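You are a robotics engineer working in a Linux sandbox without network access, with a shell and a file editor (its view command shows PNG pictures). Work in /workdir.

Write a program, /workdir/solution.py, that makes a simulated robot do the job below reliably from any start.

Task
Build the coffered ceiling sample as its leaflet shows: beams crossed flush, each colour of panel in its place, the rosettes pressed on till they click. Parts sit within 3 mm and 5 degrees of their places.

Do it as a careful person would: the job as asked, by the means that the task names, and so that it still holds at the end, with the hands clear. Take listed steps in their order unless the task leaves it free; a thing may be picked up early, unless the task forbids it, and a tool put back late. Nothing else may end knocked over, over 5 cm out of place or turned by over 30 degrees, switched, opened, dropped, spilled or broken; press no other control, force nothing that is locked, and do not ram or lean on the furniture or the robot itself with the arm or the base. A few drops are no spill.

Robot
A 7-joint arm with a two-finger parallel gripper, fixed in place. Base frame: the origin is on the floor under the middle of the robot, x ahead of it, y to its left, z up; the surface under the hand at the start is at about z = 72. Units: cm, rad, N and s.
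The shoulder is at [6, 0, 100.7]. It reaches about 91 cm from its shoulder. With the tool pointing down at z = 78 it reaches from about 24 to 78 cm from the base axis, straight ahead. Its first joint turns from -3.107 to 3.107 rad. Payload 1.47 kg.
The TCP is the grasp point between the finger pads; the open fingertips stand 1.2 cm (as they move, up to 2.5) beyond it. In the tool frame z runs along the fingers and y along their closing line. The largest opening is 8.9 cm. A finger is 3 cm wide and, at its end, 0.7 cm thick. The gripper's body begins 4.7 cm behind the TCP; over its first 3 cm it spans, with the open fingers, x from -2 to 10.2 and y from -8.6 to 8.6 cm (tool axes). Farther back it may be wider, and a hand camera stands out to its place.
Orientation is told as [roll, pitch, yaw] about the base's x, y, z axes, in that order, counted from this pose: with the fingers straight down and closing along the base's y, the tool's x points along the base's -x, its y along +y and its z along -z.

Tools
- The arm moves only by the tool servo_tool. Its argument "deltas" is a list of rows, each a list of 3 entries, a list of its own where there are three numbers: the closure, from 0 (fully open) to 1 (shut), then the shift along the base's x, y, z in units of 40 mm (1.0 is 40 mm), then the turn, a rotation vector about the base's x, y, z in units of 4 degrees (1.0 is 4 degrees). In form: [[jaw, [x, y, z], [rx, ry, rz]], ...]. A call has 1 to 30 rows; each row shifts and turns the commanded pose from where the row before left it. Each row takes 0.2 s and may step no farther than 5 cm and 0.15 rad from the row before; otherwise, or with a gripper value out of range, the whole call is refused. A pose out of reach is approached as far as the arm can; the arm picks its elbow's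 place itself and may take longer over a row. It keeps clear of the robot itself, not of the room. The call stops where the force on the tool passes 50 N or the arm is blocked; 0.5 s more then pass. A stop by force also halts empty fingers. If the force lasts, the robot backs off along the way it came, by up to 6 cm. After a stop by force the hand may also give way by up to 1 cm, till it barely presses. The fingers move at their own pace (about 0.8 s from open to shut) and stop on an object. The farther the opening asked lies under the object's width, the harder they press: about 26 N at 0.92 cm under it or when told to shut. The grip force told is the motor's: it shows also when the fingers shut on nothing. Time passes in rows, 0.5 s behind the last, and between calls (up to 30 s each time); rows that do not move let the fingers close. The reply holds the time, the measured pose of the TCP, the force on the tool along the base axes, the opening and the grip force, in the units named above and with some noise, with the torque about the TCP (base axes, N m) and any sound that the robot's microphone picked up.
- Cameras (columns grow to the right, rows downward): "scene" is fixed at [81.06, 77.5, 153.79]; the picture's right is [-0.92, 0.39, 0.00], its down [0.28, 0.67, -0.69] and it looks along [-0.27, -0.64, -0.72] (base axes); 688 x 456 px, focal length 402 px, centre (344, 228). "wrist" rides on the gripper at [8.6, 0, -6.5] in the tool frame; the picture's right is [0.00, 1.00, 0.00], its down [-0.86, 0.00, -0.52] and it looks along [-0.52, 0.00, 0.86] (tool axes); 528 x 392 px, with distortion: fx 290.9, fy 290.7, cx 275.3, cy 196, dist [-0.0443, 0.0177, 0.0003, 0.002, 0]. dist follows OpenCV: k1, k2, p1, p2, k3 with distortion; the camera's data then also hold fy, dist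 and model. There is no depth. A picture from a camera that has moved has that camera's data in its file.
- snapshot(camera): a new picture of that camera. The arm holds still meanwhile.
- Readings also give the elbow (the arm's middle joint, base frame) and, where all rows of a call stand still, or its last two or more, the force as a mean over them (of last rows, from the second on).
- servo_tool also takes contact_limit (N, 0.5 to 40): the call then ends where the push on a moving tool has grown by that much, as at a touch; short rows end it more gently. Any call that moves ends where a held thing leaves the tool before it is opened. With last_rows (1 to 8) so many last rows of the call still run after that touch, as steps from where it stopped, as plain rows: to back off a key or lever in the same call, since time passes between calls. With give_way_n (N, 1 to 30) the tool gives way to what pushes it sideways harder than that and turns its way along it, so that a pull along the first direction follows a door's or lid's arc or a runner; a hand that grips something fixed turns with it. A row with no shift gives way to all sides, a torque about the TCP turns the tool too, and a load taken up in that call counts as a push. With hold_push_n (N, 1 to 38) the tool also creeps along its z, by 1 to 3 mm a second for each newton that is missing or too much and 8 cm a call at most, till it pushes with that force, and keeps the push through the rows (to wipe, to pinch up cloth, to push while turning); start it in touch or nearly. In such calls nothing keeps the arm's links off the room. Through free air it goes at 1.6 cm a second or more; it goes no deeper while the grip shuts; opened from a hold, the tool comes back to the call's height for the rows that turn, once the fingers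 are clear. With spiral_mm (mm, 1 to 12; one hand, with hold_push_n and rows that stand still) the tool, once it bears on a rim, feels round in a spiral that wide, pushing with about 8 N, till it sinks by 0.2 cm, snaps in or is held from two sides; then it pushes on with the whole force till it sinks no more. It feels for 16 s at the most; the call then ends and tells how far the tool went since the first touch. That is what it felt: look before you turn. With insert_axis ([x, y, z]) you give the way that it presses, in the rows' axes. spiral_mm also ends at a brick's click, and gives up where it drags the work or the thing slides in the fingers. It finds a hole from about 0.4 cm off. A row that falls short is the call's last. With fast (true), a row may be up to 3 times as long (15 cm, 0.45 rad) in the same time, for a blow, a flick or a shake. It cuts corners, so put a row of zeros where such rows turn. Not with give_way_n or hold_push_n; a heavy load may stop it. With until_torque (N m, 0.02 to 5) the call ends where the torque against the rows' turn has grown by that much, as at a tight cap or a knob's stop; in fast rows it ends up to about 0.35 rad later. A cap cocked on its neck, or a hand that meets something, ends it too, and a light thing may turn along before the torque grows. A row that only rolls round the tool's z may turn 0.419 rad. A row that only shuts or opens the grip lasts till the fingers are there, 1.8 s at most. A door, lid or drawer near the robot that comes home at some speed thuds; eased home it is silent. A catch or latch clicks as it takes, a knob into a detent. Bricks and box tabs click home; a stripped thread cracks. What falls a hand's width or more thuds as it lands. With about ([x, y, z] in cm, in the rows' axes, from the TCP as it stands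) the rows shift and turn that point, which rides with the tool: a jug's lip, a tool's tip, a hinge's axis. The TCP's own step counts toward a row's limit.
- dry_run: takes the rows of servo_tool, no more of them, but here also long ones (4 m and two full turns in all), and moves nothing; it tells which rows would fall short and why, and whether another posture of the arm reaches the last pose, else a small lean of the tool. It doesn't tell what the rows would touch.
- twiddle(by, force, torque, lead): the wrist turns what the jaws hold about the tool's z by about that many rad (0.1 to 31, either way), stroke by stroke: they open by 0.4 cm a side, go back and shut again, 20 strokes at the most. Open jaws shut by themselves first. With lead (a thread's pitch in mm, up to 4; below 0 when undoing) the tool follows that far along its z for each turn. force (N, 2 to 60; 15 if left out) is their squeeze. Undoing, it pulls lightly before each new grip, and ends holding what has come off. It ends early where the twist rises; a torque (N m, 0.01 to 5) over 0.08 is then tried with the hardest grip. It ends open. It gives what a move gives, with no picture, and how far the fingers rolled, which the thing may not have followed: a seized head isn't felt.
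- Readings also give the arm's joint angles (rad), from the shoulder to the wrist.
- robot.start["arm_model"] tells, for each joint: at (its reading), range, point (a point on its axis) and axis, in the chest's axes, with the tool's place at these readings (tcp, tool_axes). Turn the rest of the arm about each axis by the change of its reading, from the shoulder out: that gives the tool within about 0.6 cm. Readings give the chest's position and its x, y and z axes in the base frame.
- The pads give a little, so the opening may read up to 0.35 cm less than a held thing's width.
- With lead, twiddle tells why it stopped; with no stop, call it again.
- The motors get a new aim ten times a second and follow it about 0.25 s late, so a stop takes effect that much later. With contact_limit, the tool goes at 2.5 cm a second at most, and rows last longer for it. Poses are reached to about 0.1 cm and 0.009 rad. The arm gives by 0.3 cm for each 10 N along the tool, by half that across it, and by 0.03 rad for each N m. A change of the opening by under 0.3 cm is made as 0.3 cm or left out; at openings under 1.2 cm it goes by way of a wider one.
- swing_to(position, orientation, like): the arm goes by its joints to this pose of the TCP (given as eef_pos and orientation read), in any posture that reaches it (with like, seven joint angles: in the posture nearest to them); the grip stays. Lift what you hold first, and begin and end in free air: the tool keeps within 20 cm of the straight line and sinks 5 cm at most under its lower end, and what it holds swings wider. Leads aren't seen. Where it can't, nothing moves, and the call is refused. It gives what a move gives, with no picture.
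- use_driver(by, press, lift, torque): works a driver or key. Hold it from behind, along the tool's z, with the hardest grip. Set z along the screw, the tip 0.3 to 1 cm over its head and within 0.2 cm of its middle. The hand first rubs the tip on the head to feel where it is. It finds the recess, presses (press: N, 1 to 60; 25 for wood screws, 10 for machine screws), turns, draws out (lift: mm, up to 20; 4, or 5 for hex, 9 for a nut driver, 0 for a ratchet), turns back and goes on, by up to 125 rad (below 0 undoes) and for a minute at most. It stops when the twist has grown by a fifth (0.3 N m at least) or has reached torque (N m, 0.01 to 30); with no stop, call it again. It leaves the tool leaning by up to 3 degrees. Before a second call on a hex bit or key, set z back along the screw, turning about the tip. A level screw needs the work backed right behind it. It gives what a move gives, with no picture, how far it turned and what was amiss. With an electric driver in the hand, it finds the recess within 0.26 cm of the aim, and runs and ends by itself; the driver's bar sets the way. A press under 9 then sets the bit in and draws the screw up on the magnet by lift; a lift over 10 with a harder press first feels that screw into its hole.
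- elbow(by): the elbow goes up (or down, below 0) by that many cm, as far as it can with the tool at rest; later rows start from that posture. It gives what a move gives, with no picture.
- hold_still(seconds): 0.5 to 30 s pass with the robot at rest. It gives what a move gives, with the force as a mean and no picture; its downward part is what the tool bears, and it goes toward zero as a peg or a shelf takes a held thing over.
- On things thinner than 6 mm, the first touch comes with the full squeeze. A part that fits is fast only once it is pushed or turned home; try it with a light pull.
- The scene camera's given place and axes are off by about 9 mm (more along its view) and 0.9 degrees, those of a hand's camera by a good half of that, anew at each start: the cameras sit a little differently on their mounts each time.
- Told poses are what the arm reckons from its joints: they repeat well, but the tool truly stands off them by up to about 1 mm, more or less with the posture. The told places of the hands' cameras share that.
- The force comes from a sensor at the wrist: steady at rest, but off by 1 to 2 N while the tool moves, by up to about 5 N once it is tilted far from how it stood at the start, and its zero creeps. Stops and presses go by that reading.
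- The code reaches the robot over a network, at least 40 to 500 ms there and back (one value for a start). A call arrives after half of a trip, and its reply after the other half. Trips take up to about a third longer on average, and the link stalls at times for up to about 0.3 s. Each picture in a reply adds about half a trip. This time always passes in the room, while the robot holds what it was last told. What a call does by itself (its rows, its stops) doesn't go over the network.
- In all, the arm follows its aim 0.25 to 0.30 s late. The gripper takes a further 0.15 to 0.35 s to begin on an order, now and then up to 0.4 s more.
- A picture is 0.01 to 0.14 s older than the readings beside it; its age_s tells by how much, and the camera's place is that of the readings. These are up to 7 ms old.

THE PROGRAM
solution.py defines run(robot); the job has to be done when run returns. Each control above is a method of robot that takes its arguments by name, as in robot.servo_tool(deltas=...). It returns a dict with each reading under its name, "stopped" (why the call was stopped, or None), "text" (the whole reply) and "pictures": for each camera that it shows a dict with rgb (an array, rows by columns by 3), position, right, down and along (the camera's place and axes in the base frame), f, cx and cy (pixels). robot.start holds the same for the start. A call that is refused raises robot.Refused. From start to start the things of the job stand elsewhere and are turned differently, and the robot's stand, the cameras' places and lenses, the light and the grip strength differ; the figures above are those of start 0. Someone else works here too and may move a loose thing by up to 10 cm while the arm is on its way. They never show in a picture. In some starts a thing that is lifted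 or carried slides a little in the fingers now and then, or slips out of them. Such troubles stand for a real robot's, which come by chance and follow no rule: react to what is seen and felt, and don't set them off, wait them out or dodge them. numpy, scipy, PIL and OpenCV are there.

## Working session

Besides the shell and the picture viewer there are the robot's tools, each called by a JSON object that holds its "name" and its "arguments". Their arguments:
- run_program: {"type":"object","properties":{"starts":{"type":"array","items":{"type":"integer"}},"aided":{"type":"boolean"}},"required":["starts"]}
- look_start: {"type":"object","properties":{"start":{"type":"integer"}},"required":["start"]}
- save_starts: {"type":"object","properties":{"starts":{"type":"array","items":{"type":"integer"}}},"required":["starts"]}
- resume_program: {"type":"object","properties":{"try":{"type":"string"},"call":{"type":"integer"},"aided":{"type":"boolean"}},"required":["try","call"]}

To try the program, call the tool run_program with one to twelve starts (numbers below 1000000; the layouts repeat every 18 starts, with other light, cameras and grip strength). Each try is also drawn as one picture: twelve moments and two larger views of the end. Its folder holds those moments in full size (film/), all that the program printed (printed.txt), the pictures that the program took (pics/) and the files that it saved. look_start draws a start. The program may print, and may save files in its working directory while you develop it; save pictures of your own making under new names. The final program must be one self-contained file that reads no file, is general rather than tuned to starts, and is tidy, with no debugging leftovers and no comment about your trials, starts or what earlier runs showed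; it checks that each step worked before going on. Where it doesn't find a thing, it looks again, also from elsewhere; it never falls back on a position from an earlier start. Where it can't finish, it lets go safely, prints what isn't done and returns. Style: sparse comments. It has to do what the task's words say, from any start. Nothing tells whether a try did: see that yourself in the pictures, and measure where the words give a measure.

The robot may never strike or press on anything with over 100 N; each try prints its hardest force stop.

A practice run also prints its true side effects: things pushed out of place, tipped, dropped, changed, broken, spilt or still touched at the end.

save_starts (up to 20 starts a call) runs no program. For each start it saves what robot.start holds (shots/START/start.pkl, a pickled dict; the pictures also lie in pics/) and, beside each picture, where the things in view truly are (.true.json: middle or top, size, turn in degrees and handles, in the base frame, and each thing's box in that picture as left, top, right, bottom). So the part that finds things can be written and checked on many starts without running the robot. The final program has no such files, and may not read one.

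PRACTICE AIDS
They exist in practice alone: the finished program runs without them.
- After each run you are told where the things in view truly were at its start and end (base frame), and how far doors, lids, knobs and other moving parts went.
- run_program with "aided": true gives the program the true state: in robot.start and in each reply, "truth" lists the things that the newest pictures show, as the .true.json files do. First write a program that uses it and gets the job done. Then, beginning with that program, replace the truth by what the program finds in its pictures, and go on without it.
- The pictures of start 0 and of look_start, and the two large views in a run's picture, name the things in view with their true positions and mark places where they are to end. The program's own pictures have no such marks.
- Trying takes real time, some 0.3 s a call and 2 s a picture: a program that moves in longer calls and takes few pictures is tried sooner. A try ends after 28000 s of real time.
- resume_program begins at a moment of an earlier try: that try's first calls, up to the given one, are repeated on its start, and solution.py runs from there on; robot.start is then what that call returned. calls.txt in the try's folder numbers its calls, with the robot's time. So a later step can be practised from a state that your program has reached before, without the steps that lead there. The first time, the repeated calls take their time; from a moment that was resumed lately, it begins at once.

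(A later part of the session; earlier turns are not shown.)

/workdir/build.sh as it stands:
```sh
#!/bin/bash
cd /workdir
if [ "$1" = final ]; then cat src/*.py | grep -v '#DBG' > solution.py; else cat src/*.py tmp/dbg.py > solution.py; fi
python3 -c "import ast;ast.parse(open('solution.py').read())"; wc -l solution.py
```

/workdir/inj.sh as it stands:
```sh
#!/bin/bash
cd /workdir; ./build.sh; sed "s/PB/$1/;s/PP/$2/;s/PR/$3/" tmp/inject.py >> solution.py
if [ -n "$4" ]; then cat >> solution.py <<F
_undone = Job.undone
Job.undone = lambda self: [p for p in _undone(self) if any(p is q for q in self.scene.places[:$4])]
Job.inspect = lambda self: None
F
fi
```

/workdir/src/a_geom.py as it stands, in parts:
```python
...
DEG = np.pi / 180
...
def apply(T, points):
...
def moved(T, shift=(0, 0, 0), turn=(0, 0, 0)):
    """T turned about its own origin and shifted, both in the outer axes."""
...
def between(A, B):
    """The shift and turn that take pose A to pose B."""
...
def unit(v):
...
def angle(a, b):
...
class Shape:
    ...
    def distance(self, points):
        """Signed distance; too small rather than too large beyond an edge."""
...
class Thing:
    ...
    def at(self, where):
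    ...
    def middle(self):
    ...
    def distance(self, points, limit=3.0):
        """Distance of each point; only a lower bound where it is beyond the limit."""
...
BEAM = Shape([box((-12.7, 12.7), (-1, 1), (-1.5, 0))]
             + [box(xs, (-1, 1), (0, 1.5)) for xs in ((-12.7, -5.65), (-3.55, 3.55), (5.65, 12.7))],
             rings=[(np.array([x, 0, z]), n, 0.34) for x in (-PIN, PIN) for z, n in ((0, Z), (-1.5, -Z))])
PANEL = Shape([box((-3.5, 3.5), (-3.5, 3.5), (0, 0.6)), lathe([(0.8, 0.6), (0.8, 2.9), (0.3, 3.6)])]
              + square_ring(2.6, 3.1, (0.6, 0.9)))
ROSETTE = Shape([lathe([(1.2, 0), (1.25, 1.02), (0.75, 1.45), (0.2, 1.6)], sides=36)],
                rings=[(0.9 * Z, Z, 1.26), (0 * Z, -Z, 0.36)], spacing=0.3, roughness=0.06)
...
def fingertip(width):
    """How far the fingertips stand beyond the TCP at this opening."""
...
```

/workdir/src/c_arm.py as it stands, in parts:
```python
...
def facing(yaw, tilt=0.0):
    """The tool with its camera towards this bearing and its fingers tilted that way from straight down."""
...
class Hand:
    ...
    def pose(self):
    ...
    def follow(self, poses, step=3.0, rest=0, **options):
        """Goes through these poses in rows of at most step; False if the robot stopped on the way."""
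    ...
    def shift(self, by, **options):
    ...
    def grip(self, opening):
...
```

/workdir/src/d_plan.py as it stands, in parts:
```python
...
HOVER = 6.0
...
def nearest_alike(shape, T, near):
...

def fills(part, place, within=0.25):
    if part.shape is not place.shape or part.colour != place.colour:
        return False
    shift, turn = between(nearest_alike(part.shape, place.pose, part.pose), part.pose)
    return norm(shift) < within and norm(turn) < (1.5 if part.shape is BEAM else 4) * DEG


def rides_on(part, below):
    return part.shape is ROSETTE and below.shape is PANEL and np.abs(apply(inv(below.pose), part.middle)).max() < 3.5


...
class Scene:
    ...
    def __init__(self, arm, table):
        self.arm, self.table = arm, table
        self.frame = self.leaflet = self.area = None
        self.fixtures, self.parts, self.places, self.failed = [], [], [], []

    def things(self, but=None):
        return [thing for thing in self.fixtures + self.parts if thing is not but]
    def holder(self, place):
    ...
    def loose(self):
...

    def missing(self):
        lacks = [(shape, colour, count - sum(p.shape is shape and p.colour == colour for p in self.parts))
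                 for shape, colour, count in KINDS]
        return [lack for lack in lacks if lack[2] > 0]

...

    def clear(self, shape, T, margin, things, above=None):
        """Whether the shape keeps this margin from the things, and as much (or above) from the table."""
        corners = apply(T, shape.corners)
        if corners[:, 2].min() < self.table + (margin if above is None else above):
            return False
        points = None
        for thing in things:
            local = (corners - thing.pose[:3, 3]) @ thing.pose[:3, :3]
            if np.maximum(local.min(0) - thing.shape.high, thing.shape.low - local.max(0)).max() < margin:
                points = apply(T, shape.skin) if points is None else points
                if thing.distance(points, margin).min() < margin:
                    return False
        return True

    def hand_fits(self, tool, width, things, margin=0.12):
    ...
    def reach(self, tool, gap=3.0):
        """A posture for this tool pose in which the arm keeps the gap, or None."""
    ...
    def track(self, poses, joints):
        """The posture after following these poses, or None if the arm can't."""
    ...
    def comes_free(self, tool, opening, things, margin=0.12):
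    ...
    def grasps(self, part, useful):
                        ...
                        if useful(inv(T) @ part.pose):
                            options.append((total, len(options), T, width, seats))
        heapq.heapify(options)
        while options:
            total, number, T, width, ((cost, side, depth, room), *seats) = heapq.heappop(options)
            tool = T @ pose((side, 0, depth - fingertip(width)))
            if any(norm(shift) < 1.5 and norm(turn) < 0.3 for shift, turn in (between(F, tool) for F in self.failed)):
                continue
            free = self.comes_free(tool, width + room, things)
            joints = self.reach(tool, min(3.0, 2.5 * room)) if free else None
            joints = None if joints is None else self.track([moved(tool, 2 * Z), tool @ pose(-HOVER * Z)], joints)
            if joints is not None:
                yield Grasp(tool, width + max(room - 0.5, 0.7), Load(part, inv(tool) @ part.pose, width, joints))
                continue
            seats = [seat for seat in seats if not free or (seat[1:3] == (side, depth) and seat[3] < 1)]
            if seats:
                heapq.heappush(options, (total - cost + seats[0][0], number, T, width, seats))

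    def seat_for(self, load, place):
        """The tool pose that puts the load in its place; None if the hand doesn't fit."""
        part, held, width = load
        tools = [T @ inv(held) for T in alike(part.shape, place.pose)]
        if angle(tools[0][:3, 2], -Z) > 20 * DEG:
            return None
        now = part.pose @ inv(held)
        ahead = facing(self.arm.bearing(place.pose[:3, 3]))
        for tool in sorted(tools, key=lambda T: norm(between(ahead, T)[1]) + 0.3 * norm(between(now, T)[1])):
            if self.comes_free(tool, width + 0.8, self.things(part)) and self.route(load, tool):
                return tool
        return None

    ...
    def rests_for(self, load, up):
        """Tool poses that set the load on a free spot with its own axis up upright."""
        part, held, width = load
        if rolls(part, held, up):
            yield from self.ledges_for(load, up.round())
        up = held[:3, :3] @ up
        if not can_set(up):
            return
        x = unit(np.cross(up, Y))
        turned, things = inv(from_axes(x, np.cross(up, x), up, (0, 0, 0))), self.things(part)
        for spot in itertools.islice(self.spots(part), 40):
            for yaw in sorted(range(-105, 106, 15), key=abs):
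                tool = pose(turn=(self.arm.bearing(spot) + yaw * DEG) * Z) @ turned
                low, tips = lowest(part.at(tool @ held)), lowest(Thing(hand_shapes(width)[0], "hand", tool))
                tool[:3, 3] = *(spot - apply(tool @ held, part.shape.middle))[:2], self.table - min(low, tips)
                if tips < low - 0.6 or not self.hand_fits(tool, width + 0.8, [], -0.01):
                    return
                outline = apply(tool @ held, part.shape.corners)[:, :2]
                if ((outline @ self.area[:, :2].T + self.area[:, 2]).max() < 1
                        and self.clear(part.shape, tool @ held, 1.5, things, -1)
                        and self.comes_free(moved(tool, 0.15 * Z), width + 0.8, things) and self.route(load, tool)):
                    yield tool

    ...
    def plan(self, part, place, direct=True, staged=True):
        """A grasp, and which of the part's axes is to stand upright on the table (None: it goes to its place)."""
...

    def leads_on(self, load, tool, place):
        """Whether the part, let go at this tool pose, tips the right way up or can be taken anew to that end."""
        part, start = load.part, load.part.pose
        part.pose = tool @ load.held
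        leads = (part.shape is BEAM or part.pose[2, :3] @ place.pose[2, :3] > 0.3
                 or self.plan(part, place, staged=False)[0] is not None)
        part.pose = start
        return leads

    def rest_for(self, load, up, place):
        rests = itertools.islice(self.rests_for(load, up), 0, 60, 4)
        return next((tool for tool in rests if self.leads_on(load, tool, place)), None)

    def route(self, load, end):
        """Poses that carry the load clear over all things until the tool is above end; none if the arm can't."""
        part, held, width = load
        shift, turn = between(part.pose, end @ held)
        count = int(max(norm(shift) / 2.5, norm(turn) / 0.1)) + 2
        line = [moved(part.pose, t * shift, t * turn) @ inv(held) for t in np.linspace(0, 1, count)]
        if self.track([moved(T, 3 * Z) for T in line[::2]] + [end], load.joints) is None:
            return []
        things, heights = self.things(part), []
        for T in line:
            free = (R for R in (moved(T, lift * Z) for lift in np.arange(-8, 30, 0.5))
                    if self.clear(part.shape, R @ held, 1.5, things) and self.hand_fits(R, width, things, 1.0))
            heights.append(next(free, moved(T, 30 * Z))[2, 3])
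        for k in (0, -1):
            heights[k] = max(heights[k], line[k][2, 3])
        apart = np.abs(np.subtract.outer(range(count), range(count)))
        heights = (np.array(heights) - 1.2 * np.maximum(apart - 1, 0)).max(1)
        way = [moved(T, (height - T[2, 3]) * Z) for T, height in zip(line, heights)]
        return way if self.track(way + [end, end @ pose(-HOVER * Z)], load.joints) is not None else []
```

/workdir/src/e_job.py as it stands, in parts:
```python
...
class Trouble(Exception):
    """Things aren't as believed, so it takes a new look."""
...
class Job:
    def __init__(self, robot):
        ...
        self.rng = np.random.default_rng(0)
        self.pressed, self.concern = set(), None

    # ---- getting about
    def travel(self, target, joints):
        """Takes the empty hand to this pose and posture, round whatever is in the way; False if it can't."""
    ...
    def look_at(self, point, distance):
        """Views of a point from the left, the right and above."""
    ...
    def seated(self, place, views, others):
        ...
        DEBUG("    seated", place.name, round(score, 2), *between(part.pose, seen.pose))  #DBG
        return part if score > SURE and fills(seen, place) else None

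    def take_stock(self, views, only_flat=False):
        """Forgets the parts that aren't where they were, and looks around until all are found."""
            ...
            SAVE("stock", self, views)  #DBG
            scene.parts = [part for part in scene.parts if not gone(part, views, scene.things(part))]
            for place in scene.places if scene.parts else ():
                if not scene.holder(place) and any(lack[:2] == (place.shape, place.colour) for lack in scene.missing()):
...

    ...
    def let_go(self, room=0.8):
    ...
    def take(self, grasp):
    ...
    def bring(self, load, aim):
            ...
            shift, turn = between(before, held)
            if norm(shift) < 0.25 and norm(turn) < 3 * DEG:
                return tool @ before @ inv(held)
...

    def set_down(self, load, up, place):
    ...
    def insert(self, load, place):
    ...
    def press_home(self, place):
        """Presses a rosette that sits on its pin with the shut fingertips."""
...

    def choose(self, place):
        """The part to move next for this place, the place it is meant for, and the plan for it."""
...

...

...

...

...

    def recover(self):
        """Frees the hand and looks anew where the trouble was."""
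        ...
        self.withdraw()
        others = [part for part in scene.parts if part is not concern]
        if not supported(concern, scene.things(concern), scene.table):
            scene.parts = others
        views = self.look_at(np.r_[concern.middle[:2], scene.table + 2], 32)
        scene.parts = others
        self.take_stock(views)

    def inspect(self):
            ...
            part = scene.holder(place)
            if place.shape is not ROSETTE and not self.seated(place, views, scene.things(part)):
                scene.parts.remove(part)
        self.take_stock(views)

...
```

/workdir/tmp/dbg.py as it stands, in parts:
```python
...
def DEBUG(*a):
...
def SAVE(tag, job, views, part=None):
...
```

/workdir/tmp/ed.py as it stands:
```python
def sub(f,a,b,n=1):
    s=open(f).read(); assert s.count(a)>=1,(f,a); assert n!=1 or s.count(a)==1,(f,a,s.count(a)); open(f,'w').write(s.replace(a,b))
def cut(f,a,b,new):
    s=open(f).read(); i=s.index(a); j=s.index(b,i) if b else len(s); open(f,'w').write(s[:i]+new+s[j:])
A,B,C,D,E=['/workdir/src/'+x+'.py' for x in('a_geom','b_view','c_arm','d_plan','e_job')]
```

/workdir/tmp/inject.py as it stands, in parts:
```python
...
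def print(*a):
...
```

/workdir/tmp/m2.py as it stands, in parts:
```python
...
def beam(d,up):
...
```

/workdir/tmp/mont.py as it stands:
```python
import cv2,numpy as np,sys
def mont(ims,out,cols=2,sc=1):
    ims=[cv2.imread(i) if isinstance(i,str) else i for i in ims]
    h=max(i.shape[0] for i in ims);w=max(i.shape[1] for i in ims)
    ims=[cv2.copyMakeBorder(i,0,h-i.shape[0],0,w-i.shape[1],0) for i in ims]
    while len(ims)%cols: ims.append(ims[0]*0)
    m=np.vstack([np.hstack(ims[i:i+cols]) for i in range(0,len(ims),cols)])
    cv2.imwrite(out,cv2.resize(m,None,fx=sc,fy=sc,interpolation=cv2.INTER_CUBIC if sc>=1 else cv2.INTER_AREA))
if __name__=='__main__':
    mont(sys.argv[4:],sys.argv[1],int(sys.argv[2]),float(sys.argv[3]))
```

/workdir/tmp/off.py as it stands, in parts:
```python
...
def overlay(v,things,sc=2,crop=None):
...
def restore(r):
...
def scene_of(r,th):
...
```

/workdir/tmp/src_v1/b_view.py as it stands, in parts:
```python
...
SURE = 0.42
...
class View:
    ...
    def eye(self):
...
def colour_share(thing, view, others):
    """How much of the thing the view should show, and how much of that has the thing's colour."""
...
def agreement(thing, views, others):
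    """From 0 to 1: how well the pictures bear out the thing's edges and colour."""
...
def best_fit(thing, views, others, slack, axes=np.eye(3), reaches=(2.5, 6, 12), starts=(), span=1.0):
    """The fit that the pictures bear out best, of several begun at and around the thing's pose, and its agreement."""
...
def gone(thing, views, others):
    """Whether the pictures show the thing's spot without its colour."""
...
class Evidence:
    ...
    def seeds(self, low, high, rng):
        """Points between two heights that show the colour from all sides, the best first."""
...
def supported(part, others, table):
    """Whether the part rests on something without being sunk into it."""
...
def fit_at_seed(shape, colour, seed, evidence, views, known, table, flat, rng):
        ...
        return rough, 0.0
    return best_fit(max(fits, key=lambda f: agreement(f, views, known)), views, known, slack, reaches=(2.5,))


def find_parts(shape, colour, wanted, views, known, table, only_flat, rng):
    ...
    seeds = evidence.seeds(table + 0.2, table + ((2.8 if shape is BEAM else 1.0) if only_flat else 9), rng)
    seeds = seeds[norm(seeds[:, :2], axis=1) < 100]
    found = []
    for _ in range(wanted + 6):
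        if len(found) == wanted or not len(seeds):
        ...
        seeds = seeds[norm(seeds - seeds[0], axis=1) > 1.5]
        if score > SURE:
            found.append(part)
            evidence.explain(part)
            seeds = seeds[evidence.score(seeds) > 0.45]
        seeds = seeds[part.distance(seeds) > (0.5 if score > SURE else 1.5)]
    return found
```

View /workdir/runs/026_start0/film.png

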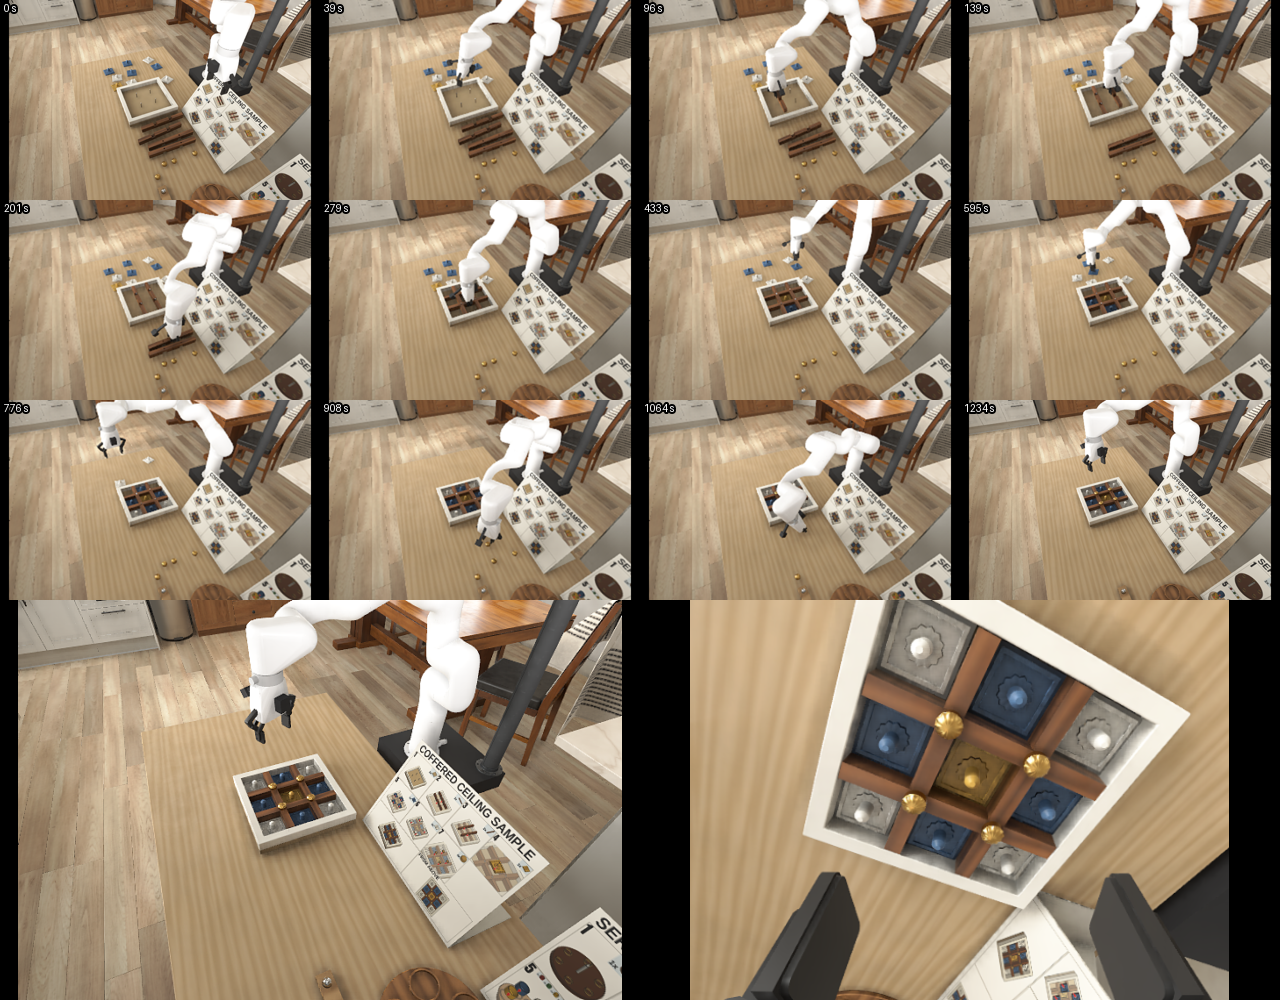

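```bash
cd /workdir/tmp && cat > e32.py <<'EOF'
from ed import *
sub(B,'''    return best_fit(max(fits, key=lambda f: agreement(f, views, known)), views, known, slack, reaches=(2.5,))
''','''    fit, score = best_fit(max(fits, key=lambda f: agreement(f, views, known)), views, known, slack, reaches=(2.5,))
    if shape is PANEL and fit.pose[2, 2] < 0:
        # Face down, a panel shows only its outline, and that also fits one that lies face up.
        face_up, its_score = best_fit(fit.at(fit.pose @ pose(0.6 * Z, np.pi * X)), views, known, slack)
        if its_score > score - 0.18:
            return face_up, its_score
    return fit, score
''')
sub(D,"            free = self.comes_free(tool, width + room, things)\n","            free = self.comes_free(tool, width + room, things) and self.hand_fits(tool, width, self.things(part), 0.02)\n")
sub(D,'''    def route(self, load, end):''','''    def shove_for(self, beam, place):
        """A tool pose, posture and shift for the shut fingers to slide a beam lengthwise until it can be taken."""
        things, start = self.things(beam), beam.pose
        height = apply(start, BEAM.corners)[:, 2].max() - 0.9 + fingertip(0)
        for length, sign in itertools.product((4, 6, 8, 11), (1, -1)):
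            way = sign * unit(start[:3, 0] * (1, 1, 0))
            end = moved(start, length * way)
            if not (self.in_area(beam.at(end), 4) and self.clear(BEAM, moved(end, way), -0.3, things)
                    and self.can_take(beam, end, place)):
                continue
            for side, back in itertools.product((0, 0.7, -0.7), (0, np.pi)):
                spot = beam.middle - 15 * way + side * np.cross(Z, way)
                tool = moved(facing(np.arctan2(way[1], way[0]) + back), (*spot[:2], height))
                line, joints = [moved(tool, t * way) for t in np.arange(0.75, length + 1)], self.reach(tool)
                if (joints is not None and self.track(line, joints) is not None
                        and self.comes_free(tool, 0, self.things()) and all(self.comes_free(T, 0, things) for T in line)):
                    return tool, joints, between(tool, line[-1])[0]
        return None

    def route(self, load, end):''')
cut(D,"    def leads_on(self, load, tool, place):","    def rest_for(self",'''    def can_take(self, part, where, place, staged=True):
        """Whether there would be a plan for the part if it lay there."""
        start, part.pose = part.pose, where
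        grasp, _ = self.plan(part, place, staged=staged)
        part.pose = start
        return grasp is not None

    def leads_on(self, load, tool, place):
        """Whether the part, let go at this tool pose, tips the right way up or can be taken anew to that end."""
        where = tool @ load.held
        return (load.part.shape is BEAM or where[2, :3] @ place.pose[2, :3] > 0.3
                or self.can_take(load.part, where, place, staged=False))

''')
sub(D,'''                outline = apply(tool @ held, part.shape.corners)[:, :2]
                if ((outline @ self.area[:, :2].T + self.area[:, 2]).max() < 1
                        and self.clear(part.shape, tool @ held, 1.5, things, -1)
''','''                if (self.in_area(part.at(tool @ held), 1) and self.clear(part.shape, tool @ held, 1.5, things, -1)
''')
sub(D,'''    def clear(self, shape, T,''','''    def in_area(self, part, margin):
        """Whether the part keeps to the stretch of table that the kit took up at first."""
        return (apply(part.pose, part.shape.corners)[:, :2] @ self.area[:, :2].T + self.area[:, 2]).max() < margin

    def clear(self, shape, T,''')
cut(E,"    def choose(self, place):","    def recover(self):",'''    def wanted_for(self, place):
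        """The parts that lie astray on the frame, from the top down, or else those that suit the place."""
        scene = self.scene

        def upset(part):
            return angle(part.pose[2, :3], place.pose[2, :3])

        astray = sorted(filter(scene.over_frame, scene.loose()), key=lambda part: -part.middle[2])
        suited = sorted((part for part in scene.loose() if suits(part, place)),
                        key=lambda part: norm(part.middle - scene.frame.middle) + 50 * upset(part))
        return astray or [part for part in suited if upset(part) < 135 * DEG] or suited

    def advance(self, place):
        """Takes one step towards filling this place."""
        scene = self.scene
        self.concern = scene.holder(place)
        if self.concern:
            return self.press_home(place)
        wanted = self.wanted_for(place)
        for part in wanted + scene.beside(wanted):
            direct = part in wanted and suits(part, place)
            goal = place if direct else scene.place_like(part)
            grasp, up = scene.plan(part, goal, direct)
            if grasp is not None:
                DEBUG(place.name, "from", part.middle, part.pose[2, :3], "up", up, self.hand.reading["time_s"])  #DBG
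                return self.move(grasp, up, goal)
        SAVE("stuck", self, [], wanted[0] if wanted else None)  #DBG
        scene.failed.clear()
        for part in wanted:
            self.concern = part
            push = part.shape is BEAM and scene.shove_for(part, scene.place_like(part))
            if push:
                return self.shove(part, *push)
        raise Trouble("the hand can't get at the part" if wanted else "no such part is to be seen")

    def move(self, grasp, up, place):
        """Puts a part in its place, or sets it down with its axis up upright."""
        scene, part = self.scene, grasp.load.part
        self.concern = part
        load = self.take(grasp)
        scene.parts = [other for other in scene.parts if not rides_on(other, part)]
        if up is None:
            self.insert(load, place)
        else:
            self.set_down(load, up, place)
        if scene.missing():
            self.take_stock(self.look_at(part.middle, 24))

    def shove(self, part, tool, joints, shift):
        hand = self.hand
        DEBUG("shove", part.middle, tool[:3, 3], shift)  #DBG
        hand.grip(0)
        if (self.travel(tool @ pose(-HOVER * Z), joints) and hand.follow([moved(tool, 1.5 * Z)], step=0.4, contact_limit=5)
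                and hand.follow([tool], step=0.2, contact_limit=5) and hand.shift(shift, step=0.4, contact_limit=6)):
            part.pose = moved(part.pose, shift)
        self.let_go()
        self.recover()

''')
sub(D,'''def fills(part, place, within=0.25):
    if part.shape is not place.shape or part.colour != place.colour:
        return False
''','''def suits(part, place):
    return part.shape is place.shape and part.colour == place.colour


def fills(part, place):
    if not suits(part, place):
        return False
''')
sub(D,"norm(shift) < within and","norm(shift) < 0.25 and")
sub(D,'''    def missing(self):''','''    def beside(self, parts):
        """The other parts that lie close to these and can be lifted away."""
        return [other for other in self.parts if other not in parts and (other.shape is PANEL or other in self.loose())
                and any(other.distance(apply(part.pose, part.shape.skin)).min() < 1.5 for part in parts)]

    def place_like(self, part):
        """A place that would take the part the way up that it lies."""
        return max((place for place in self.places if suits(part, place)), key=lambda p: p.pose[2, :3] @ part.pose[2, :3])

    def missing(self):''')
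EOF
python3 e32.py; cd ..; ./inj.sh 0 0 0 4; grep -n '' runs/025_start1/calls.txt | sed -n '195,215p' | cut -c1-120; grep -n "can't get" runs/025_start1/log.txt | head -2
```

```text
1612 solution.py
195:195 404.0 s servo_tool
196:196 404.2 s snapshot
197:197 409.1 s swing_to
198:198 411.1 s servo_tool
199:199 411.4 s snapshot
200:200 413.1 s servo_tool
201:201 415.7 s servo_tool
202:202 417.5 s servo_tool
203:203 419.4 s servo_tool
204:204 420.8 s servo_tool
205:205 425.2 s servo_tool
206:206 425.5 s snapshot
207:207 427.9 s servo_tool
208:208 429.2 s servo_tool
209:209 430.3 s servo_tool
210:210 431.3 s servo_tool
211:211 432.3 s servo_tool
212:212 433.3 s servo_tool
213:213 434.3 s servo_tool
214:214 435.4 s servo_tool
215:215 438.6 s servo_tool
55:upper beam (+0, -5): the hand can't get at the part
57:upper beam (+0, -5): the hand can't get at the part
```

{"name": "resume_program", "arguments": {"try": "025_start1", "call": 222, "aided": true}}

```text
start 1: the program crashed; ended at 460 s after 0 calls; force stops 0; side effects: none; picture: runs/027_start1/film.png
truly, at the start (base frame, cm): 
truly, at the end (base frame, cm): ceiling beam middle [56.2, 27.4, 73.5], turned 175.0 degrees; ceiling beam middle [54.9, 30.5, 73.5], turned 173.0 degrees; ceiling beam middle [62.6, 5.0, 75.5], turned 90.0 degrees; ceiling beam middle [53.4, 5.0, 75.5], turned 90.0 degrees; coffer panel middle [72.3, -16.8, 73.8], turned 73.0 degrees; coffer panel middle [70.8, -27.6, 73.8], turned 97.0 degrees; coffer panel middle [70.4, -40.4, 73.8], turned 108.0 degrees; coffer panel middle [60.0, -16.6, 73.8], turned 89.0 degrees; coffer panel middle [60.2, -27.3, 73.8], turned 100.0 degrees; coffer panel middle [57.7, -38.5, 73.8], turned 97.0 degrees; coffer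 panel middle [46.5, -17.5, 73.8], turned 76.0 degrees; coffer panel middle [35.8, -18.1, 73.8], turned 115.0 degrees; coffer panel middle [36.5, -31.0, 73.8], turned 92.0 degrees; rosette middle [77.9, 43.1, 72.8], turned 83.0 degrees; rosette middle [65.5, 49.7, 72.8], turned 123.0 degrees; rosette middle [56.0, 51.7, 72.8], turned 105.0 degrees
Traceback (most recent call last):
  File "solution.py", line 1586, in run
    job.build()
    ~~~~~~~~~^^
  File "solution.py", line 1563, in build
    self.survey()
    ~~~~~~~~~~~^^
  File "solution.py", line 1224, in survey
    self.hand.shift(max(0, TABLE + 36 - self.hand.pose[2, 3]) * Z)
    ~~~~~~~~~~~~~~~^^^^^^^^^^^^^^^^^^^^^^^^^^^^^^^^^^^^^^^^^^^^^^^
  File "solution.py", line 737, in shift
    return self.follow([moved(self.pose, by)], **options)
           ~~~~~~~~~~~^^^^^^^^^^^^^^^^^^^^^^^^^^^^^^^^^^^
  File "solution.py", line 1619, in _faulty
    _state['rng'] = np.random.default_rng(int(abs(np.asarray(self.robot.start['pictures']['scene']['rgb']).sum()))); _state['last'] = -1e9
                                                             ~~~~~~~~~~~~~~~~~~~~~~~~~~~~^^^^^^^^^
KeyError: 'scene'
```

```bash
cd /workdir && ls runs | tail -1; cut -c1-170 runs/$(ls runs | tail -1)/log.txt | head -50
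```

```text
027_start1cut: runs/027_start1/log.txt: No such file or directory
```

```bash
cd /workdir && sed -i "s/int(abs(np.asarray(self.robot.start\['pictures'\]\['scene'\]\['rgb'\]).sum()))/int(sum(np.asarray(p['rgb']).sum() for p in self.robot.start.get('pictures', {}).values()))/" tmp/inject.py && ./inj.sh 0 0 0 4
```

```text
1612 solution.py
```

{"name": "resume_program", "arguments": {"try": "025_start1", "call": 222, "aided": true}}

```text
start 1: the program ran to its end; ended at 830 s after 153 calls; force stops 0; side effects: none; picture: runs/028_start1/film.png
truly, at the start (base frame, cm): 
truly, at the end (base frame, cm): ceiling beam middle [56.2, 27.4, 73.5], turned 175.0 degrees; ceiling beam middle [54.9, 30.5, 73.5], turned 173.0 degrees; ceiling beam middle [62.6, 5.0, 75.5], turned 90.0 degrees; ceiling beam middle [53.4, 5.0, 75.5], turned 90.0 degrees; coffer panel middle [72.3, -16.8, 73.8], turned 73.0 degrees; coffer panel middle [70.8, -27.6, 73.8], turned 97.0 degrees; coffer panel middle [70.4, -40.4, 73.8], turned 108.0 degrees; coffer panel middle [60.0, -16.6, 73.8], turned 89.0 degrees; coffer panel middle [60.2, -27.3, 73.8], turned 100.0 degrees; coffer panel middle [57.7, -38.5, 73.8], turned 97.0 degrees; coffer panel middle [46.5, -17.5, 73.8], turned 76.0 degrees; coffer panel middle [35.8, -18.1, 73.8], turned 115.0 degrees; rosette middle [77.9, 43.1, 72.8], turned 83.0 degrees; rosette middle [65.5, 49.7, 72.8], turned 123.0 degrees; rosette middle [56.0, 51.7, 72.8], turned 105.0 degrees; rosette middle [45.4, 49.5, 72.8], turned 70.0 degrees
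Giving up, as the upper beam (+0, -5) keeps failing. Not done:
```

```bash
cd /workdir && ls runs | tail -1; cut -c1-170 runs/$(ls runs | tail -1)/log.txt | head -50
```

```text
028_start1
frame [58.042  5.056 74.011] [0. 0. 0.] mount [ 0.339 -0.097 -0.3  ] [ 0.003  0.004 -0.003] [0.048 0.034] [40.565 39.362 72.464]
   seed brown [54.302 -3.077 77.475] 33081 0.0 0.8 [53.473  5.062 75.503] [0.001 0.004 1.   ]
   seed brown [63.041 -4.199 76.664] 20174 0.0 0.82 [62.608  5.072 75.508] [-0.    -0.002  1.   ]
upper beam (+0, -5): the hand can't get at the part
   seed brown [52.602 27.539 74.978] 10052 0.83 0.83 [56.222 27.471 73.473] [ 0.     0.005 -1.   ]
upper beam (+0, -5): the hand can't get at the part
   seed brown [45.519 28.894 74.262] 10037 0.84 0.84 [56.215 27.474 73.469] [ 0.    -0.004 -1.   ]
upper beam (+0, -5): the hand can't get at the part
   seed brown [66.899 25.916 72.455] 10223 0.84 0.84 [56.23  27.475 73.531] [ 0.     0.007 -1.   ]
upper beam (+0, -5): the hand can't get at the part
   seed brown [47.096 28.046 75.807] 10379 0.82 0.82 [56.216 27.485 73.507] [-0.001  0.005 -1.   ]
upper beam (+0, -5): the hand can't get at the part
   seed brown [53.06  27.112 75.622] 10113 0.84 0.84 [56.212 27.48  73.511] [ 0.001  0.002 -1.   ]
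upper beam (+0, -5): the hand can't get at the part
   seed brown [67.835 26.005 73.558] 10233 0.83 0.83 [56.212 27.485 73.471] [-0.001  0.002 -1.   ]
upper beam (+0, -5): the hand can't get at the part
   seed brown [67.963 26.359 74.463] 10109 0.84 0.84 [56.226 27.473 73.472] [-0.001 -0.003 -1.   ]
upper beam (+0, -5): the hand can't get at the part
   seed brown [52.599 27.589 73.257] 10156 0.84 0.84 [56.211 27.478 73.497] [-0.    -0.003 -1.   ]
upper beam (+0, -5): the hand can't get at the part
   seed brown [53.502 27.644 74.834] 10095 0.83 0.83 [56.234 27.456 73.493] [-0.     0.007 -1.   ]
upper beam (+0, -5): the hand can't get at the part
   seed brown [49.35  28.265 75.25 ] 10068 0.82 0.82 [56.204 27.465 73.472] [-0.     0.006 -1.   ]
upper beam (+0, -5): the hand can't get at the part
   seed brown [66.41  26.574 75.178] 10228 0.83 0.83 [56.214 27.471 73.512] [-0.002 -0.004 -1.   ]
upper beam (+0, -5): the hand can't get at the part
   seed brown [67.724 26.838 76.338] 10265 0.85 0.85 [56.219 27.482 73.496] [-0.    -0.004 -1.   ]
Giving up, as the upper beam (+0, -5) keeps failing. Not done: upper beam (+0, -5), upper beam (+0, +5)
```

```bash
cd /workdir/tmp && cat > t25.py <<'EOF'
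from off import *
r=[r for r in load('028_start1') if r['tag']=='stuck'][0]
th=[Thing(globals()[k],c,T) for k,c,T in r['things']]; sc=scene_of(r,th)
for beam in [p for p in sc.loose() if p.shape is BEAM]:
    place=sc.place_like(beam); things,start=sc.things(beam),beam.pose
    height = apply(start, BEAM.corners)[:, 2].max() - 0.9 + fingertip(0)
    for length, sign in itertools.product((4, 6, 8, 11), (1, -1)):
        way = sign * unit(start[:3, 0] * (1, 1, 0)); end = moved(start, length * way)
        out=[]
        for side, back in itertools.product((0, 0.7, -0.7), (0, np.pi)):
            spot = beam.middle - 15 * way + side * np.cross(Z, way)
            tool = moved(facing(np.arctan2(way[1], way[0]) + back), (*spot[:2], height))
            out.append('%d%d'%(sc.reach(tool) is not None, sc.comes_free(tool,0,sc.things())))
        print(length,way.round(1),sc.in_area(beam.at(end),4),sc.clear(BEAM, moved(end, way), -0.3, things),sc.can_take(beam,end,place),out)
print(sc.leaflet.pose)
EOF
timeout 550 python3 t25.py
```

```text
4 [ 1.  -0.1  0. ] True True True ['10', '10', '10', '10', '10', '10']
4 [-1.   0.1 -0. ] True True False ['11', '11', '11', '11', '11', '11']
6 [ 1.  -0.1  0. ] True True True ['10', '10', '10', '10', '10', '10']
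6 [-1.   0.1 -0. ] True True False ['11', '11', '11', '11', '11', '11']
8 [ 1.  -0.1  0. ] True True True ['10', '10', '10', '10', '10', '10']
8 [-1.   0.1 -0. ] False True False ['11', '11', '11', '11', '11', '11']
11 [ 1.  -0.1  0. ] True True True ['10', '10', '10', '10', '10', '10']
11 [-1.   0.1 -0. ] False True False ['11', '11', '11', '11', '11', '11']
4 [ 1.  -0.1 -0. ] True True False ['10', '10', '10', '10', '10', '10']
4 [-1.   0.1  0. ] True True True ['11', '11', '10', '10', '11', '11']
6 [ 1.  -0.1 -0. ] True True True ['10', '10', '10', '10', '10', '10']
6 [-1.   0.1  0. ] False True True ['11', '11', '10', '10', '11', '11']
8 [ 1.  -0.1 -0. ] True True True ['10', '10', '10', '10', '10', '10']
8 [-1.   0.1  0. ] False True False ['11', '11', '10', '10', '11', '11']
11 [ 1.  -0.1 -0. ] True True True ['10', '10', '10', '10', '10', '10']
11 [-1.   0.1  0. ] False True True ['11', '11', '10', '10', '11', '11']
[[ 1.    -0.004 -0.    40.565]
 [ 0.004  1.     0.    39.362]
 [ 0.    -0.     1.    72.464]
 [ 0.     0.     0.     1.   ]]
```

```bash
cd /workdir/tmp && cat > e33.py <<'EOF'
from ed import *
cut(D,"    def shove_for(self, beam, place):","    def route(self, load, end):",'''    def shove_for(self, beam):
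        """A tool pose, posture and shift for the shut fingers to slide a beam lengthwise until it can be taken."""
        things, start = self.things(beam), beam.pose
        gaps = [min(0.5, thing.distance(apply(start, BEAM.skin)).min() - 0.2) for thing in things]
        height = apply(start, BEAM.corners)[:, 2].max() - 0.9 + fingertip(0)
        for length, sign in itertools.product((4, 6, 8, 11), (1, -1)):
            way = sign * unit(start[:3, 0] * (1, 1, 0))
            end = moved(start, length * way)
            if not (all(self.clear(BEAM, moved(end, way), gap, [thing], -1) for gap, thing in zip(gaps, things))
                    and self.in_area(beam.at(end), 4) and self.can_take(beam, end, self.place_like(beam))):
                continue
            for yaw, side in itertools.product((0, 180, 90, -90), (0, 0.7, -0.7, 1.4, -1.4)):
                spot = beam.middle - (14.4 if yaw % 180 else 14.7) * way + side * np.cross(Z, way)
                tool = moved(facing(np.arctan2(way[1], way[0]) + yaw * DEG), (*spot[:2], height))
                line, joints = [moved(tool, t * way) for t in np.arange(0.7, length + 1)], self.reach(tool)
                if (joints is not None and self.track(line, joints) is not None
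                        and self.comes_free(tool, 0, self.things()) and all(self.comes_free(T, 0, things) for T in line)):
                    return tool, joints, between(tool, line[-1])[0]
        return None

''')
sub(E,'''        for part in wanted:
            self.concern = part
            push = part.shape is BEAM and scene.shove_for(part, scene.place_like(part))
            if push:
                return self.shove(part, *push)
''','''        for part in wanted + scene.beside(wanted):
            push = part.shape is BEAM and scene.shove_for(part)
            if push:
                return self.shove(part, *push)
        self.concern = wanted[0] if wanted else None
''')
sub(E,'''        hand = self.hand
        DEBUG("shove"''','''        hand, self.concern = self.hand, part
        DEBUG("shove"''')
EOF
python3 e33.py; cd ..; ./inj.sh 0 0 0 4
```

```text
1613 solution.py
```

{"name": "resume_program", "arguments": {"try": "025_start1", "call": 222, "aided": true}}

```text
start 1: the program ran to its end; ended at 1147 s after 300 calls; force stops 0; side effects: none; picture: runs/029_start1/film.png
truly, at the start (base frame, cm): 
truly, at the end (base frame, cm): ceiling beam middle [58.0, 0.4, 75.5], turned 180.0 degrees; ceiling beam middle [58.1, 9.6, 75.5], turned 0.0 degrees; ceiling beam middle [62.6, 5.0, 75.5], turned 90.0 degrees; ceiling beam middle [53.4, 5.0, 75.5], turned 90.0 degrees; coffer panel middle [72.3, -16.8, 73.8], turned 73.0 degrees; coffer panel middle [70.8, -27.6, 73.8], turned 97.0 degrees; coffer panel middle [70.4, -40.4, 73.8], turned 108.0 degrees; coffer panel middle [60.0, -16.6, 73.8], turned 89.0 degrees; coffer panel middle [60.2, -27.3, 73.8], turned 100.0 degrees; coffer panel middle [57.7, -38.5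, 73.8], turned 97.0 degrees; coffer panel middle [46.5, -17.5, 73.8], turned 76.0 degrees; coffer panel middle [35.8, -18.1, 73.8], turned 115.0 degrees; coffer panel middle [36.5, -31.0, 73.8], turned 92.0 degrees; rosette middle [77.9, 43.1, 72.8], turned 83.0 degrees; rosette middle [65.5, 49.7, 72.8], turned 123.0 degrees; rosette middle [56.0, 51.7, 72.8], turned 105.0 degrees
The ceiling sample is built.
```

```bash
cd /workdir && ls runs | tail -1; cut -c1-170 runs/$(ls runs | tail -1)/log.txt | head -30
```

```text
029_start1
frame [58.042  5.042 74.009] [-0.  0.  0.] mount [ 0.342 -0.097 -0.298] [ 0.004  0.004 -0.003] [0.049 0.035] [40.513 39.344 72.367]
   seed brown [53.623 12.464 78.475] 32824 0.0 0.8 [53.483  5.047 75.511] [ 0.    -0.002  1.   ]
lower beam (+5, +0) from [  7.972 -23.556  73.511] [-0.  0.  1.] up None 509.8
    seen 0.0 [-0.019 -0.031 -0.009] [-0.     0.     0.009] tilt 10
lower beam (+5, +0): the parts don't lie as they did
      swing refused [-1.288 -0.76   0.     2.684 -0.     1.218 -1.022] [-1.583 -0.393 -0.045  2.927  0.176  0.728  0.74 ]
      swing refused [-1.487 -0.802  0.     2.716 -0.     1.14   0.   ] [-1.574 -0.86  -0.009  2.723  0.171  1.302 -1.71 ]
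    seated lower beam (+5, +0) 0.0 [0. 0. 0.] [0. 0. 0.]
    seated upper beam (+0, -5) 0.0 [0. 0. 0.] [0. 0. 0.]
    seated upper beam (+0, +5) 0.0 [0. 0. 0.] [0. 0. 0.]
   seed brown [-22.677 -38.498  75.955] 1007 0.0 0.0 [-31.37  -44.563  69.486] [-0.552 -0.831  0.067]
   seed brown [-15.781 -25.649  80.832] 690 0.0 0.0 [-25.919 -29.563  78.642] [ 0.368 -0.518 -0.772]
   seed brown [-16.944 -38.696  77.187] 569 0.0 0.0 [-25.481 -41.191  74.083] [ 0.565  0.779 -0.273]
   seed brown [-17.162 -34.247  80.354] 458 0.0 0.0 [-24.883 -41.976  72.252] [-0.571  0.088  0.816]
   seed brown [-17.347 -38.093  79.485] 425 0.0 0.0 [-27.716 -43.307  70.688] [ 0.58  -0.415  0.701]
   seed brown [-19.046 -35.604  79.231] 361 0.0 0.0 [-27.244 -38.644  73.739] [ 0.568 -0.588 -0.575]
   seed brown [-19.446 -39.092  77.64 ] 338 0.0 0.0 [-26.744 -43.05   71.409] [-0.531 -0.175 -0.829]
    seated lower beam (+5, +0) 0.81 [ 0.048  0.024 -0.005] [ 0.006 -0.046 -0.004]
   seed brown [62.182 -2.996 75.14 ] 18072 0.0 0.83 [62.711  5.058 75.514] [-0.006 -0.067  0.998]
lower beam (+5, +0) from [62.711  5.058 75.514] [-0.006 -0.067  0.998] up None 585.3
    seen 0.85 [-0.042  0.001 -0.037] [0.    0.    0.002] tilt 4
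    grip 1.99 [-0.031 -0.02  -0.07 ] [-3.3 -0.3  0.6]
    held [0.879 0.9  ] [-0.025  0.019 -0.04 ] [ 0.001  0.005 -0.002] | [ 0.008  0.022 -0.073] [ 0.001  0.007 -0.002] 
    down 0 [ 0.038 -0.028 -0.054] [-0.9 -0.6  1.4] True
    seated lower beam (+5, +0) 0.94 [ 0.051 -0.032 -0.002] [-0.001 -0.001 -0.003]
shove [56.235 27.469 73.496] [41.584 28.665 76.516] [ 4.684 -0.383  0.   ]
   seed brown [71.341 26.569 73.567] 9100 0.8 0.8 [60.473 27.133 73.48 ] [ 0.    -0.005 -1.   ]
upper beam (+0, -5) from [60.473 27.137 73.478] [ 0. -0. -1.] up None 664.9
    seen 0.88 [-0.002  0.011  0.041] [ 0.     0.    -0.001] tilt 0
    grip 1.99 [-0.036  0.041  0.055] [-0.2 -0.6  0.2]
```

```bash
cd /workdir/tmp && cat > t26.py <<'EOF'
from off import *
r=[r for r in load('029_start1') if r['tag']=='stock'][0]
vs,_,th=restore(r)
r2=[r for r in load('029_start1') if r['tag']=='take'][0]
_,p,th2=restore(r2)
for t in [p]+th2[3:]:
    o=[k for k in th2 if k is not t]
    print(t.colour,t.middle.round(0),round(agreement(t,vs,o),2),[round(colour_share(t,v,o)[0],1) for v in vs])
im=[overlay(v,[p],1) for v in vs if colour_share(p,v,[])[0]>0]
cv2.imwrite('ph.png',np.hstack(im))
EOF
timeout 550 python3 t26.py | sed 's/np.float64//g;s/[()]//g'; tail -n +31 ../runs/029_start1/log.txt | cut -c1-110 | grep -v 'seen\|grip\|held'
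```

```text
brown [  8. -24.  74.] 0.42 [0.0, 0.0, 0.0, 0.0, 0.0, 0.0, 0.0, 0.0, 0.0, 0.5]
brown [56. 27. 73.] 0.85 [1.0, 1.0, 1.0, 0.0, 0.0, 1.0, 0.4, 1.0, 0.3, 0.0]
brown [55. 31. 73.] 0.88 [1.0, 1.0, 0.8, 0.0, 0.0, 0.5, 0.1, 0.5, 0.0, 0.0]
gold [ 72. -17.  74.] 0.71 [0.0, 0.0, 1.0, 1.0, 1.0, 0.0, 0.0, 0.1, 0.0, 0.2]
blue [ 60. -27.  74.] 0.72 [0.0, 0.0, 1.0, 1.0, 1.0, 0.0, 0.0, 0.0, 0.2, 1.0]
blue [ 36. -18.  74.] 0.65 [0.0, 0.3, 0.0, 1.0, 0.9, 0.0, 0.0, 0.2, 0.0, 0.2]
blue [ 58. -38.  74.] 0.71 [0.0, 0.0, 0.0, 1.0, 1.0, 0.0, 0.0, 0.0, 0.0, 1.0]
blue [ 70. -40.  74.] 0.7 [0.0, 0.0, 0.0, 1.0, 1.0, 0.0, 0.0, 0.0, 0.0, 1.0]
white [ 47. -17.  74.] 0.7 [0.0, 0.4, 0.2, 1.0, 0.2, 0.0, 0.2, 1.0, 0.2, 0.9]
white [ 60. -17.  74.] 0.72 [0.0, 0.1, 1.0, 1.0, 1.0, 0.0, 0.2, 0.9, 0.3, 0.8]
white [ 37. -31.  74.] 0.67 [0.0, 0.0, 0.9, 0.5, 1.0, 0.0, 0.0, 0.1, 0.0, 1.0]
white [ 71. -28.  74.] 0.72 [0.0, 0.0, 1.0, 1.0, 1.0, 0.0, 0.0, 0.0, 0.0, 0.7]
gold [65. 50. 73.] 0.78 [1.0, 1.0, 0.0, 0.0, 0.0, 1.0, 0.0, 0.0, 0.0, 0.0]
gold [56. 52. 73.] 0.78 [1.0, 1.0, 0.0, 0.0, 0.0, 1.0, 0.0, 0.0, 0.0, 0.0]
gold [45. 50. 73.] 0.78 [1.0, 1.0, 0.0, 0.0, 0.0, 1.0, 0.0, 0.0, 0.0, 0.0]
gold [78. 43. 73.] 0.67 [1.0, 1.0, 0.0, 0.0, 0.0, 0.0, 0.0, 0.0, 0.0, 0.0]
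brown [53.  5. 76.] 0.77 [0.4, 1.0, 1.0, 1.0, 0.3, 1.0, 1.0, 1.0, 1.0, 1.0]
    down 0 [-0.041  0.021  0.682] [ 0.5 -1.   0.8] True
    down 0.1 [-0.021  0.021  0.602] [ 0.1 -1.1  0.7] True
    down 0.14 [-0.011  0.021  0.582] [-0.8 -1.1  2.4] True
    down 0.18 [-0.011  0.021  0.582] [ 0.  -0.8  0.8] True
    down 0.22 [0.009 0.011 0.572] [ 0.9 -0.7 -0.1] True
    down 0 [-0.049  0.014  1.785] [-1.3 -0.8  0.4] True
    down 0.1 [-0.069  0.024  1.565] [-4.  -0.3  0. ] True
    down 0.14 [-0.109  0.014  1.155] [-2.1 -0.7  0.2] True
    down 0.18 [-0.119 -0.056  0.755] [-5.4 -0.9  1.4] True
    down 0.22 [-0.129 -0.036  0.615] [-5.1 -0.5  2.1] True
    down 0 [ 0.02  -0.022  1.842] [ 0.3 -0.4  0.3] True
    down 0.1 [0.02  0.028 1.132] [ 0.4 -0.6  0.6] True
    down 0.14 [-0.    -0.002  1.102] [ 0.1 -0.5  1.1] True
    down 0.18 [-0.02   0.038  1.022] [ 0.  -1.   0.7] True
    down 0.22 [-0.02  -0.022  0.992] [-0.7 -0.7  1.7] True
    rests 0.92 [ 50.071 -27.982  73.525] [-0.  0. -1.]
upper beam (+0, -5) from [ 50.071 -27.982  73.525] [-0.  0. -1.] up None 826.1
upper beam (+0, -5): the part slipped out of the fingers
   seed brown [ 48.699 -39.363  72.85 ] 10187 0.45 0.8 [ 51.849 -28.591  73.358] [ 0.027 -1.    -0.008]
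upper beam (+0, -5) from [ 51.849 -28.591  73.358] [ 0.027 -1.    -0.008] up [-0.  0. -1.] 859.2
    rests 0.94 [47.54  -5.181 78.49 ] [ 0.  0. -1.]
upper beam (+0, -5) from [47.54  -5.181 78.49 ] [ 0.  0. -1.] up None 919.0
    down 0 [-0.007 -0.03   1.502] [-0.7 -0.9  1.2] True
    down 0.1 [0.023 0.    0.042] [-0.6 -0.7  2.4] True
    seated upper beam (+0, -5) 0.9 [0.012 0.012 0.002] [ 0.     0.    -0.004]
upper beam (+0, +5) from [54.963 30.518 73.492] [-0.  0.  1.] up [-0. -1.  0.] 965.7
upper beam (+0, +5): the part can't be set down as planned
   seed brown [43.374 14.875 77.532] 8930 0.0 0.86 [47.502 14.698 77.98 ] [-0.001  1.     0.008]
upper beam (+0, +5) from [47.502 14.698 77.98 ] [-0.001  1.     0.008] up [-0.  0. -1.] 1046.2
    rests 0.93 [47.387 -3.224 78.524] [-0. -0. -1.]
upper beam (+0, +5) from [47.387 -3.224 78.524] [-0. -0. -1.] up None 1102.1
    down 0 [ 0.026 -0.007  1.461] [-0.1 -0.5  0.3] True
    down 0.1 [ 0.046 -0.047 -0.009] [-2.3 -0.9  1.7] True
    seated upper beam (+0, +5) 0.87 [ 0.089 -0.011  0.002] [0.001 0.    0.004]
The ceiling sample is built.
```

View /workdir/tmp/ph.png

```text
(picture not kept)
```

```bash
cd /workdir/tmp && cat > e34.py <<'EOF'
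from ed import *
sub(B,"    seeds = seeds[norm(seeds[:, :2], axis=1) < 100]\n    found = []\n","    seeds = seeds[(seeds[:, 0] > 20) & (norm(seeds[:, :2], axis=1) < 100)]\n    found, sure = [], SURE + (0.13 if shape is BEAM else 0)\n")
sub(B,"        if score > SURE:\n            found.append(part)","        if score > sure:\n            found.append(part)")
sub(B,"(0.5 if score > SURE else 1.5)","(0.5 if score > sure else 1.5)")
cut(D,"def fills(part, place):","def rides_on(",'''def fills(part, place, play=0.5):
    if not suits(part, place):
        return False
    shift, turn = between(np.eye(4), inv(nearest_alike(part.shape, place.pose, part.pose)) @ part.pose)
    limits = np.radians((5, 1.2, 1.5) if part.shape is BEAM else 4)
    return norm(shift) < play and abs(shift[2]) < 0.25 and (np.abs(turn) < limits).all()


''')
sub(E,"fills(seen, place) else None","fills(seen, place, 0.28) else None")
sub(D,'''        self.fixtures, self.parts, self.places, self.failed = [], [], [], []
''','''        self.fixtures, self.parts, self.places, self.failed = [], [], [], []
        self.pressed = set()
''')
sub(D,'''    def beside(self, parts):''','''    def locked(self, part):
        """Whether the part is kept in its place by its click, or by a seated part on top of it."""
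        lifted = apply(moved(part.pose, Z), part.shape.core)
        seated = [(place, other) for place in self.places for other in self.parts if fills(other, place)]
        return any(other is part for _, other in seated) and any(
            place.name in self.pressed if other is part else other.distance(lifted).min() < -0.3 for place, other in seated)

    def forget(self, parts):
        self.parts = [part for part in self.parts if part not in parts or self.locked(part)]

    def beside(self, parts):''')
sub(E,"        self.pressed, self.concern = set(), None\n","        self.concern = None\n")
sub(E,"self.pressed","self.scene.pressed",2)
sub(E,"            scene.parts = [part for part in scene.parts if not gone(part, views, scene.things(part))]\n","            scene.forget([part for part in scene.parts if gone(part, views, scene.things(part))])\n")
sub(E,"        scene.parts = [other for other in scene.parts if not rides_on(other, part)]\n","        scene.forget([other for other in scene.parts if rides_on(other, part)])\n")
sub(E,'''        others = [part for part in scene.parts if part is not concern]
        if not supported(concern, scene.things(concern), scene.table):
            scene.parts = others
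        views = self.look_at(np.r_[concern.middle[:2], scene.table + 2], 32)
        scene.parts = others
''','''        if not supported(concern, scene.things(concern), scene.table):
            scene.forget([concern])
        views = self.look_at(np.r_[concern.middle[:2], scene.table + 2], 32)
        scene.forget([concern])
''')
sub(E,'''            if place.shape is not ROSETTE and not self.seated(place, views, scene.things(part)):
                scene.parts.remove(part)
''','''            if not scene.locked(part) and not self.seated(place, views, scene.things(part)):
                scene.forget([part])
''')
sub(D,'''        if angle(tools[0][:3, 2], -Z) > 20 * DEG:
''','''        if angle(tools[0][:3, 2], -Z) > 20 * DEG or norm(held[:2, 3]) > 4:
''')
sub(D,'"""The tool pose that puts the load in its place; None if the hand doesn\'t fit."""','"""The tool pose that puts the load in its place; None if it is held askew or the hand doesn\'t fit."""')
EOF
python3 e34.py; grep -A7 '965.7' ../runs/029_start1/log.txt | cut -c1-200
cat > t27.py <<'EOF'
from off import *
im=[]
for run,t0,t1 in (('029_start1',965,1046),('025_start1',261,317)):
  for r in load(run):
    if r['tag']=='held' and t0<r['time']<t1:
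        vs,p,th=restore(r); im.append(overlay(vs[0],[p],1))
cv2.imwrite('ph.png',np.hstack(im))
EOF
timeout 550 python3 t27.py
```

```text
upper beam (+0, +5) from [54.963 30.518 73.492] [-0.  0.  1.] up [-0. -1.  0.] 965.7
    seen 0.9 [ 0.035 -0.011  0.028] [-0.     0.     0.001] tilt 0
    grip 1.99 [ 0.026 -0.021  0.024] [-0.7 -1.   1. ]
    held [0.206 0.227] [-0.022  0.028  0.016] [ 0.    -0.003 -0.002] | [-0.037  0.025  0.068] [-0.001 -0.    -0.002] 
upper beam (+0, +5): the part can't be set down as planned
   seed brown [43.374 14.875 77.532] 8930 0.0 0.86 [47.502 14.698 77.98 ] [-0.001  1.     0.008]
upper beam (+0, +5) from [47.502 14.698 77.98 ] [-0.001  1.     0.008] up [-0.  0. -1.] 1046.2
    seen 0.94 [ 0.013 -0.03  -0.004] [ 0. -0. -0.] tilt 0
```

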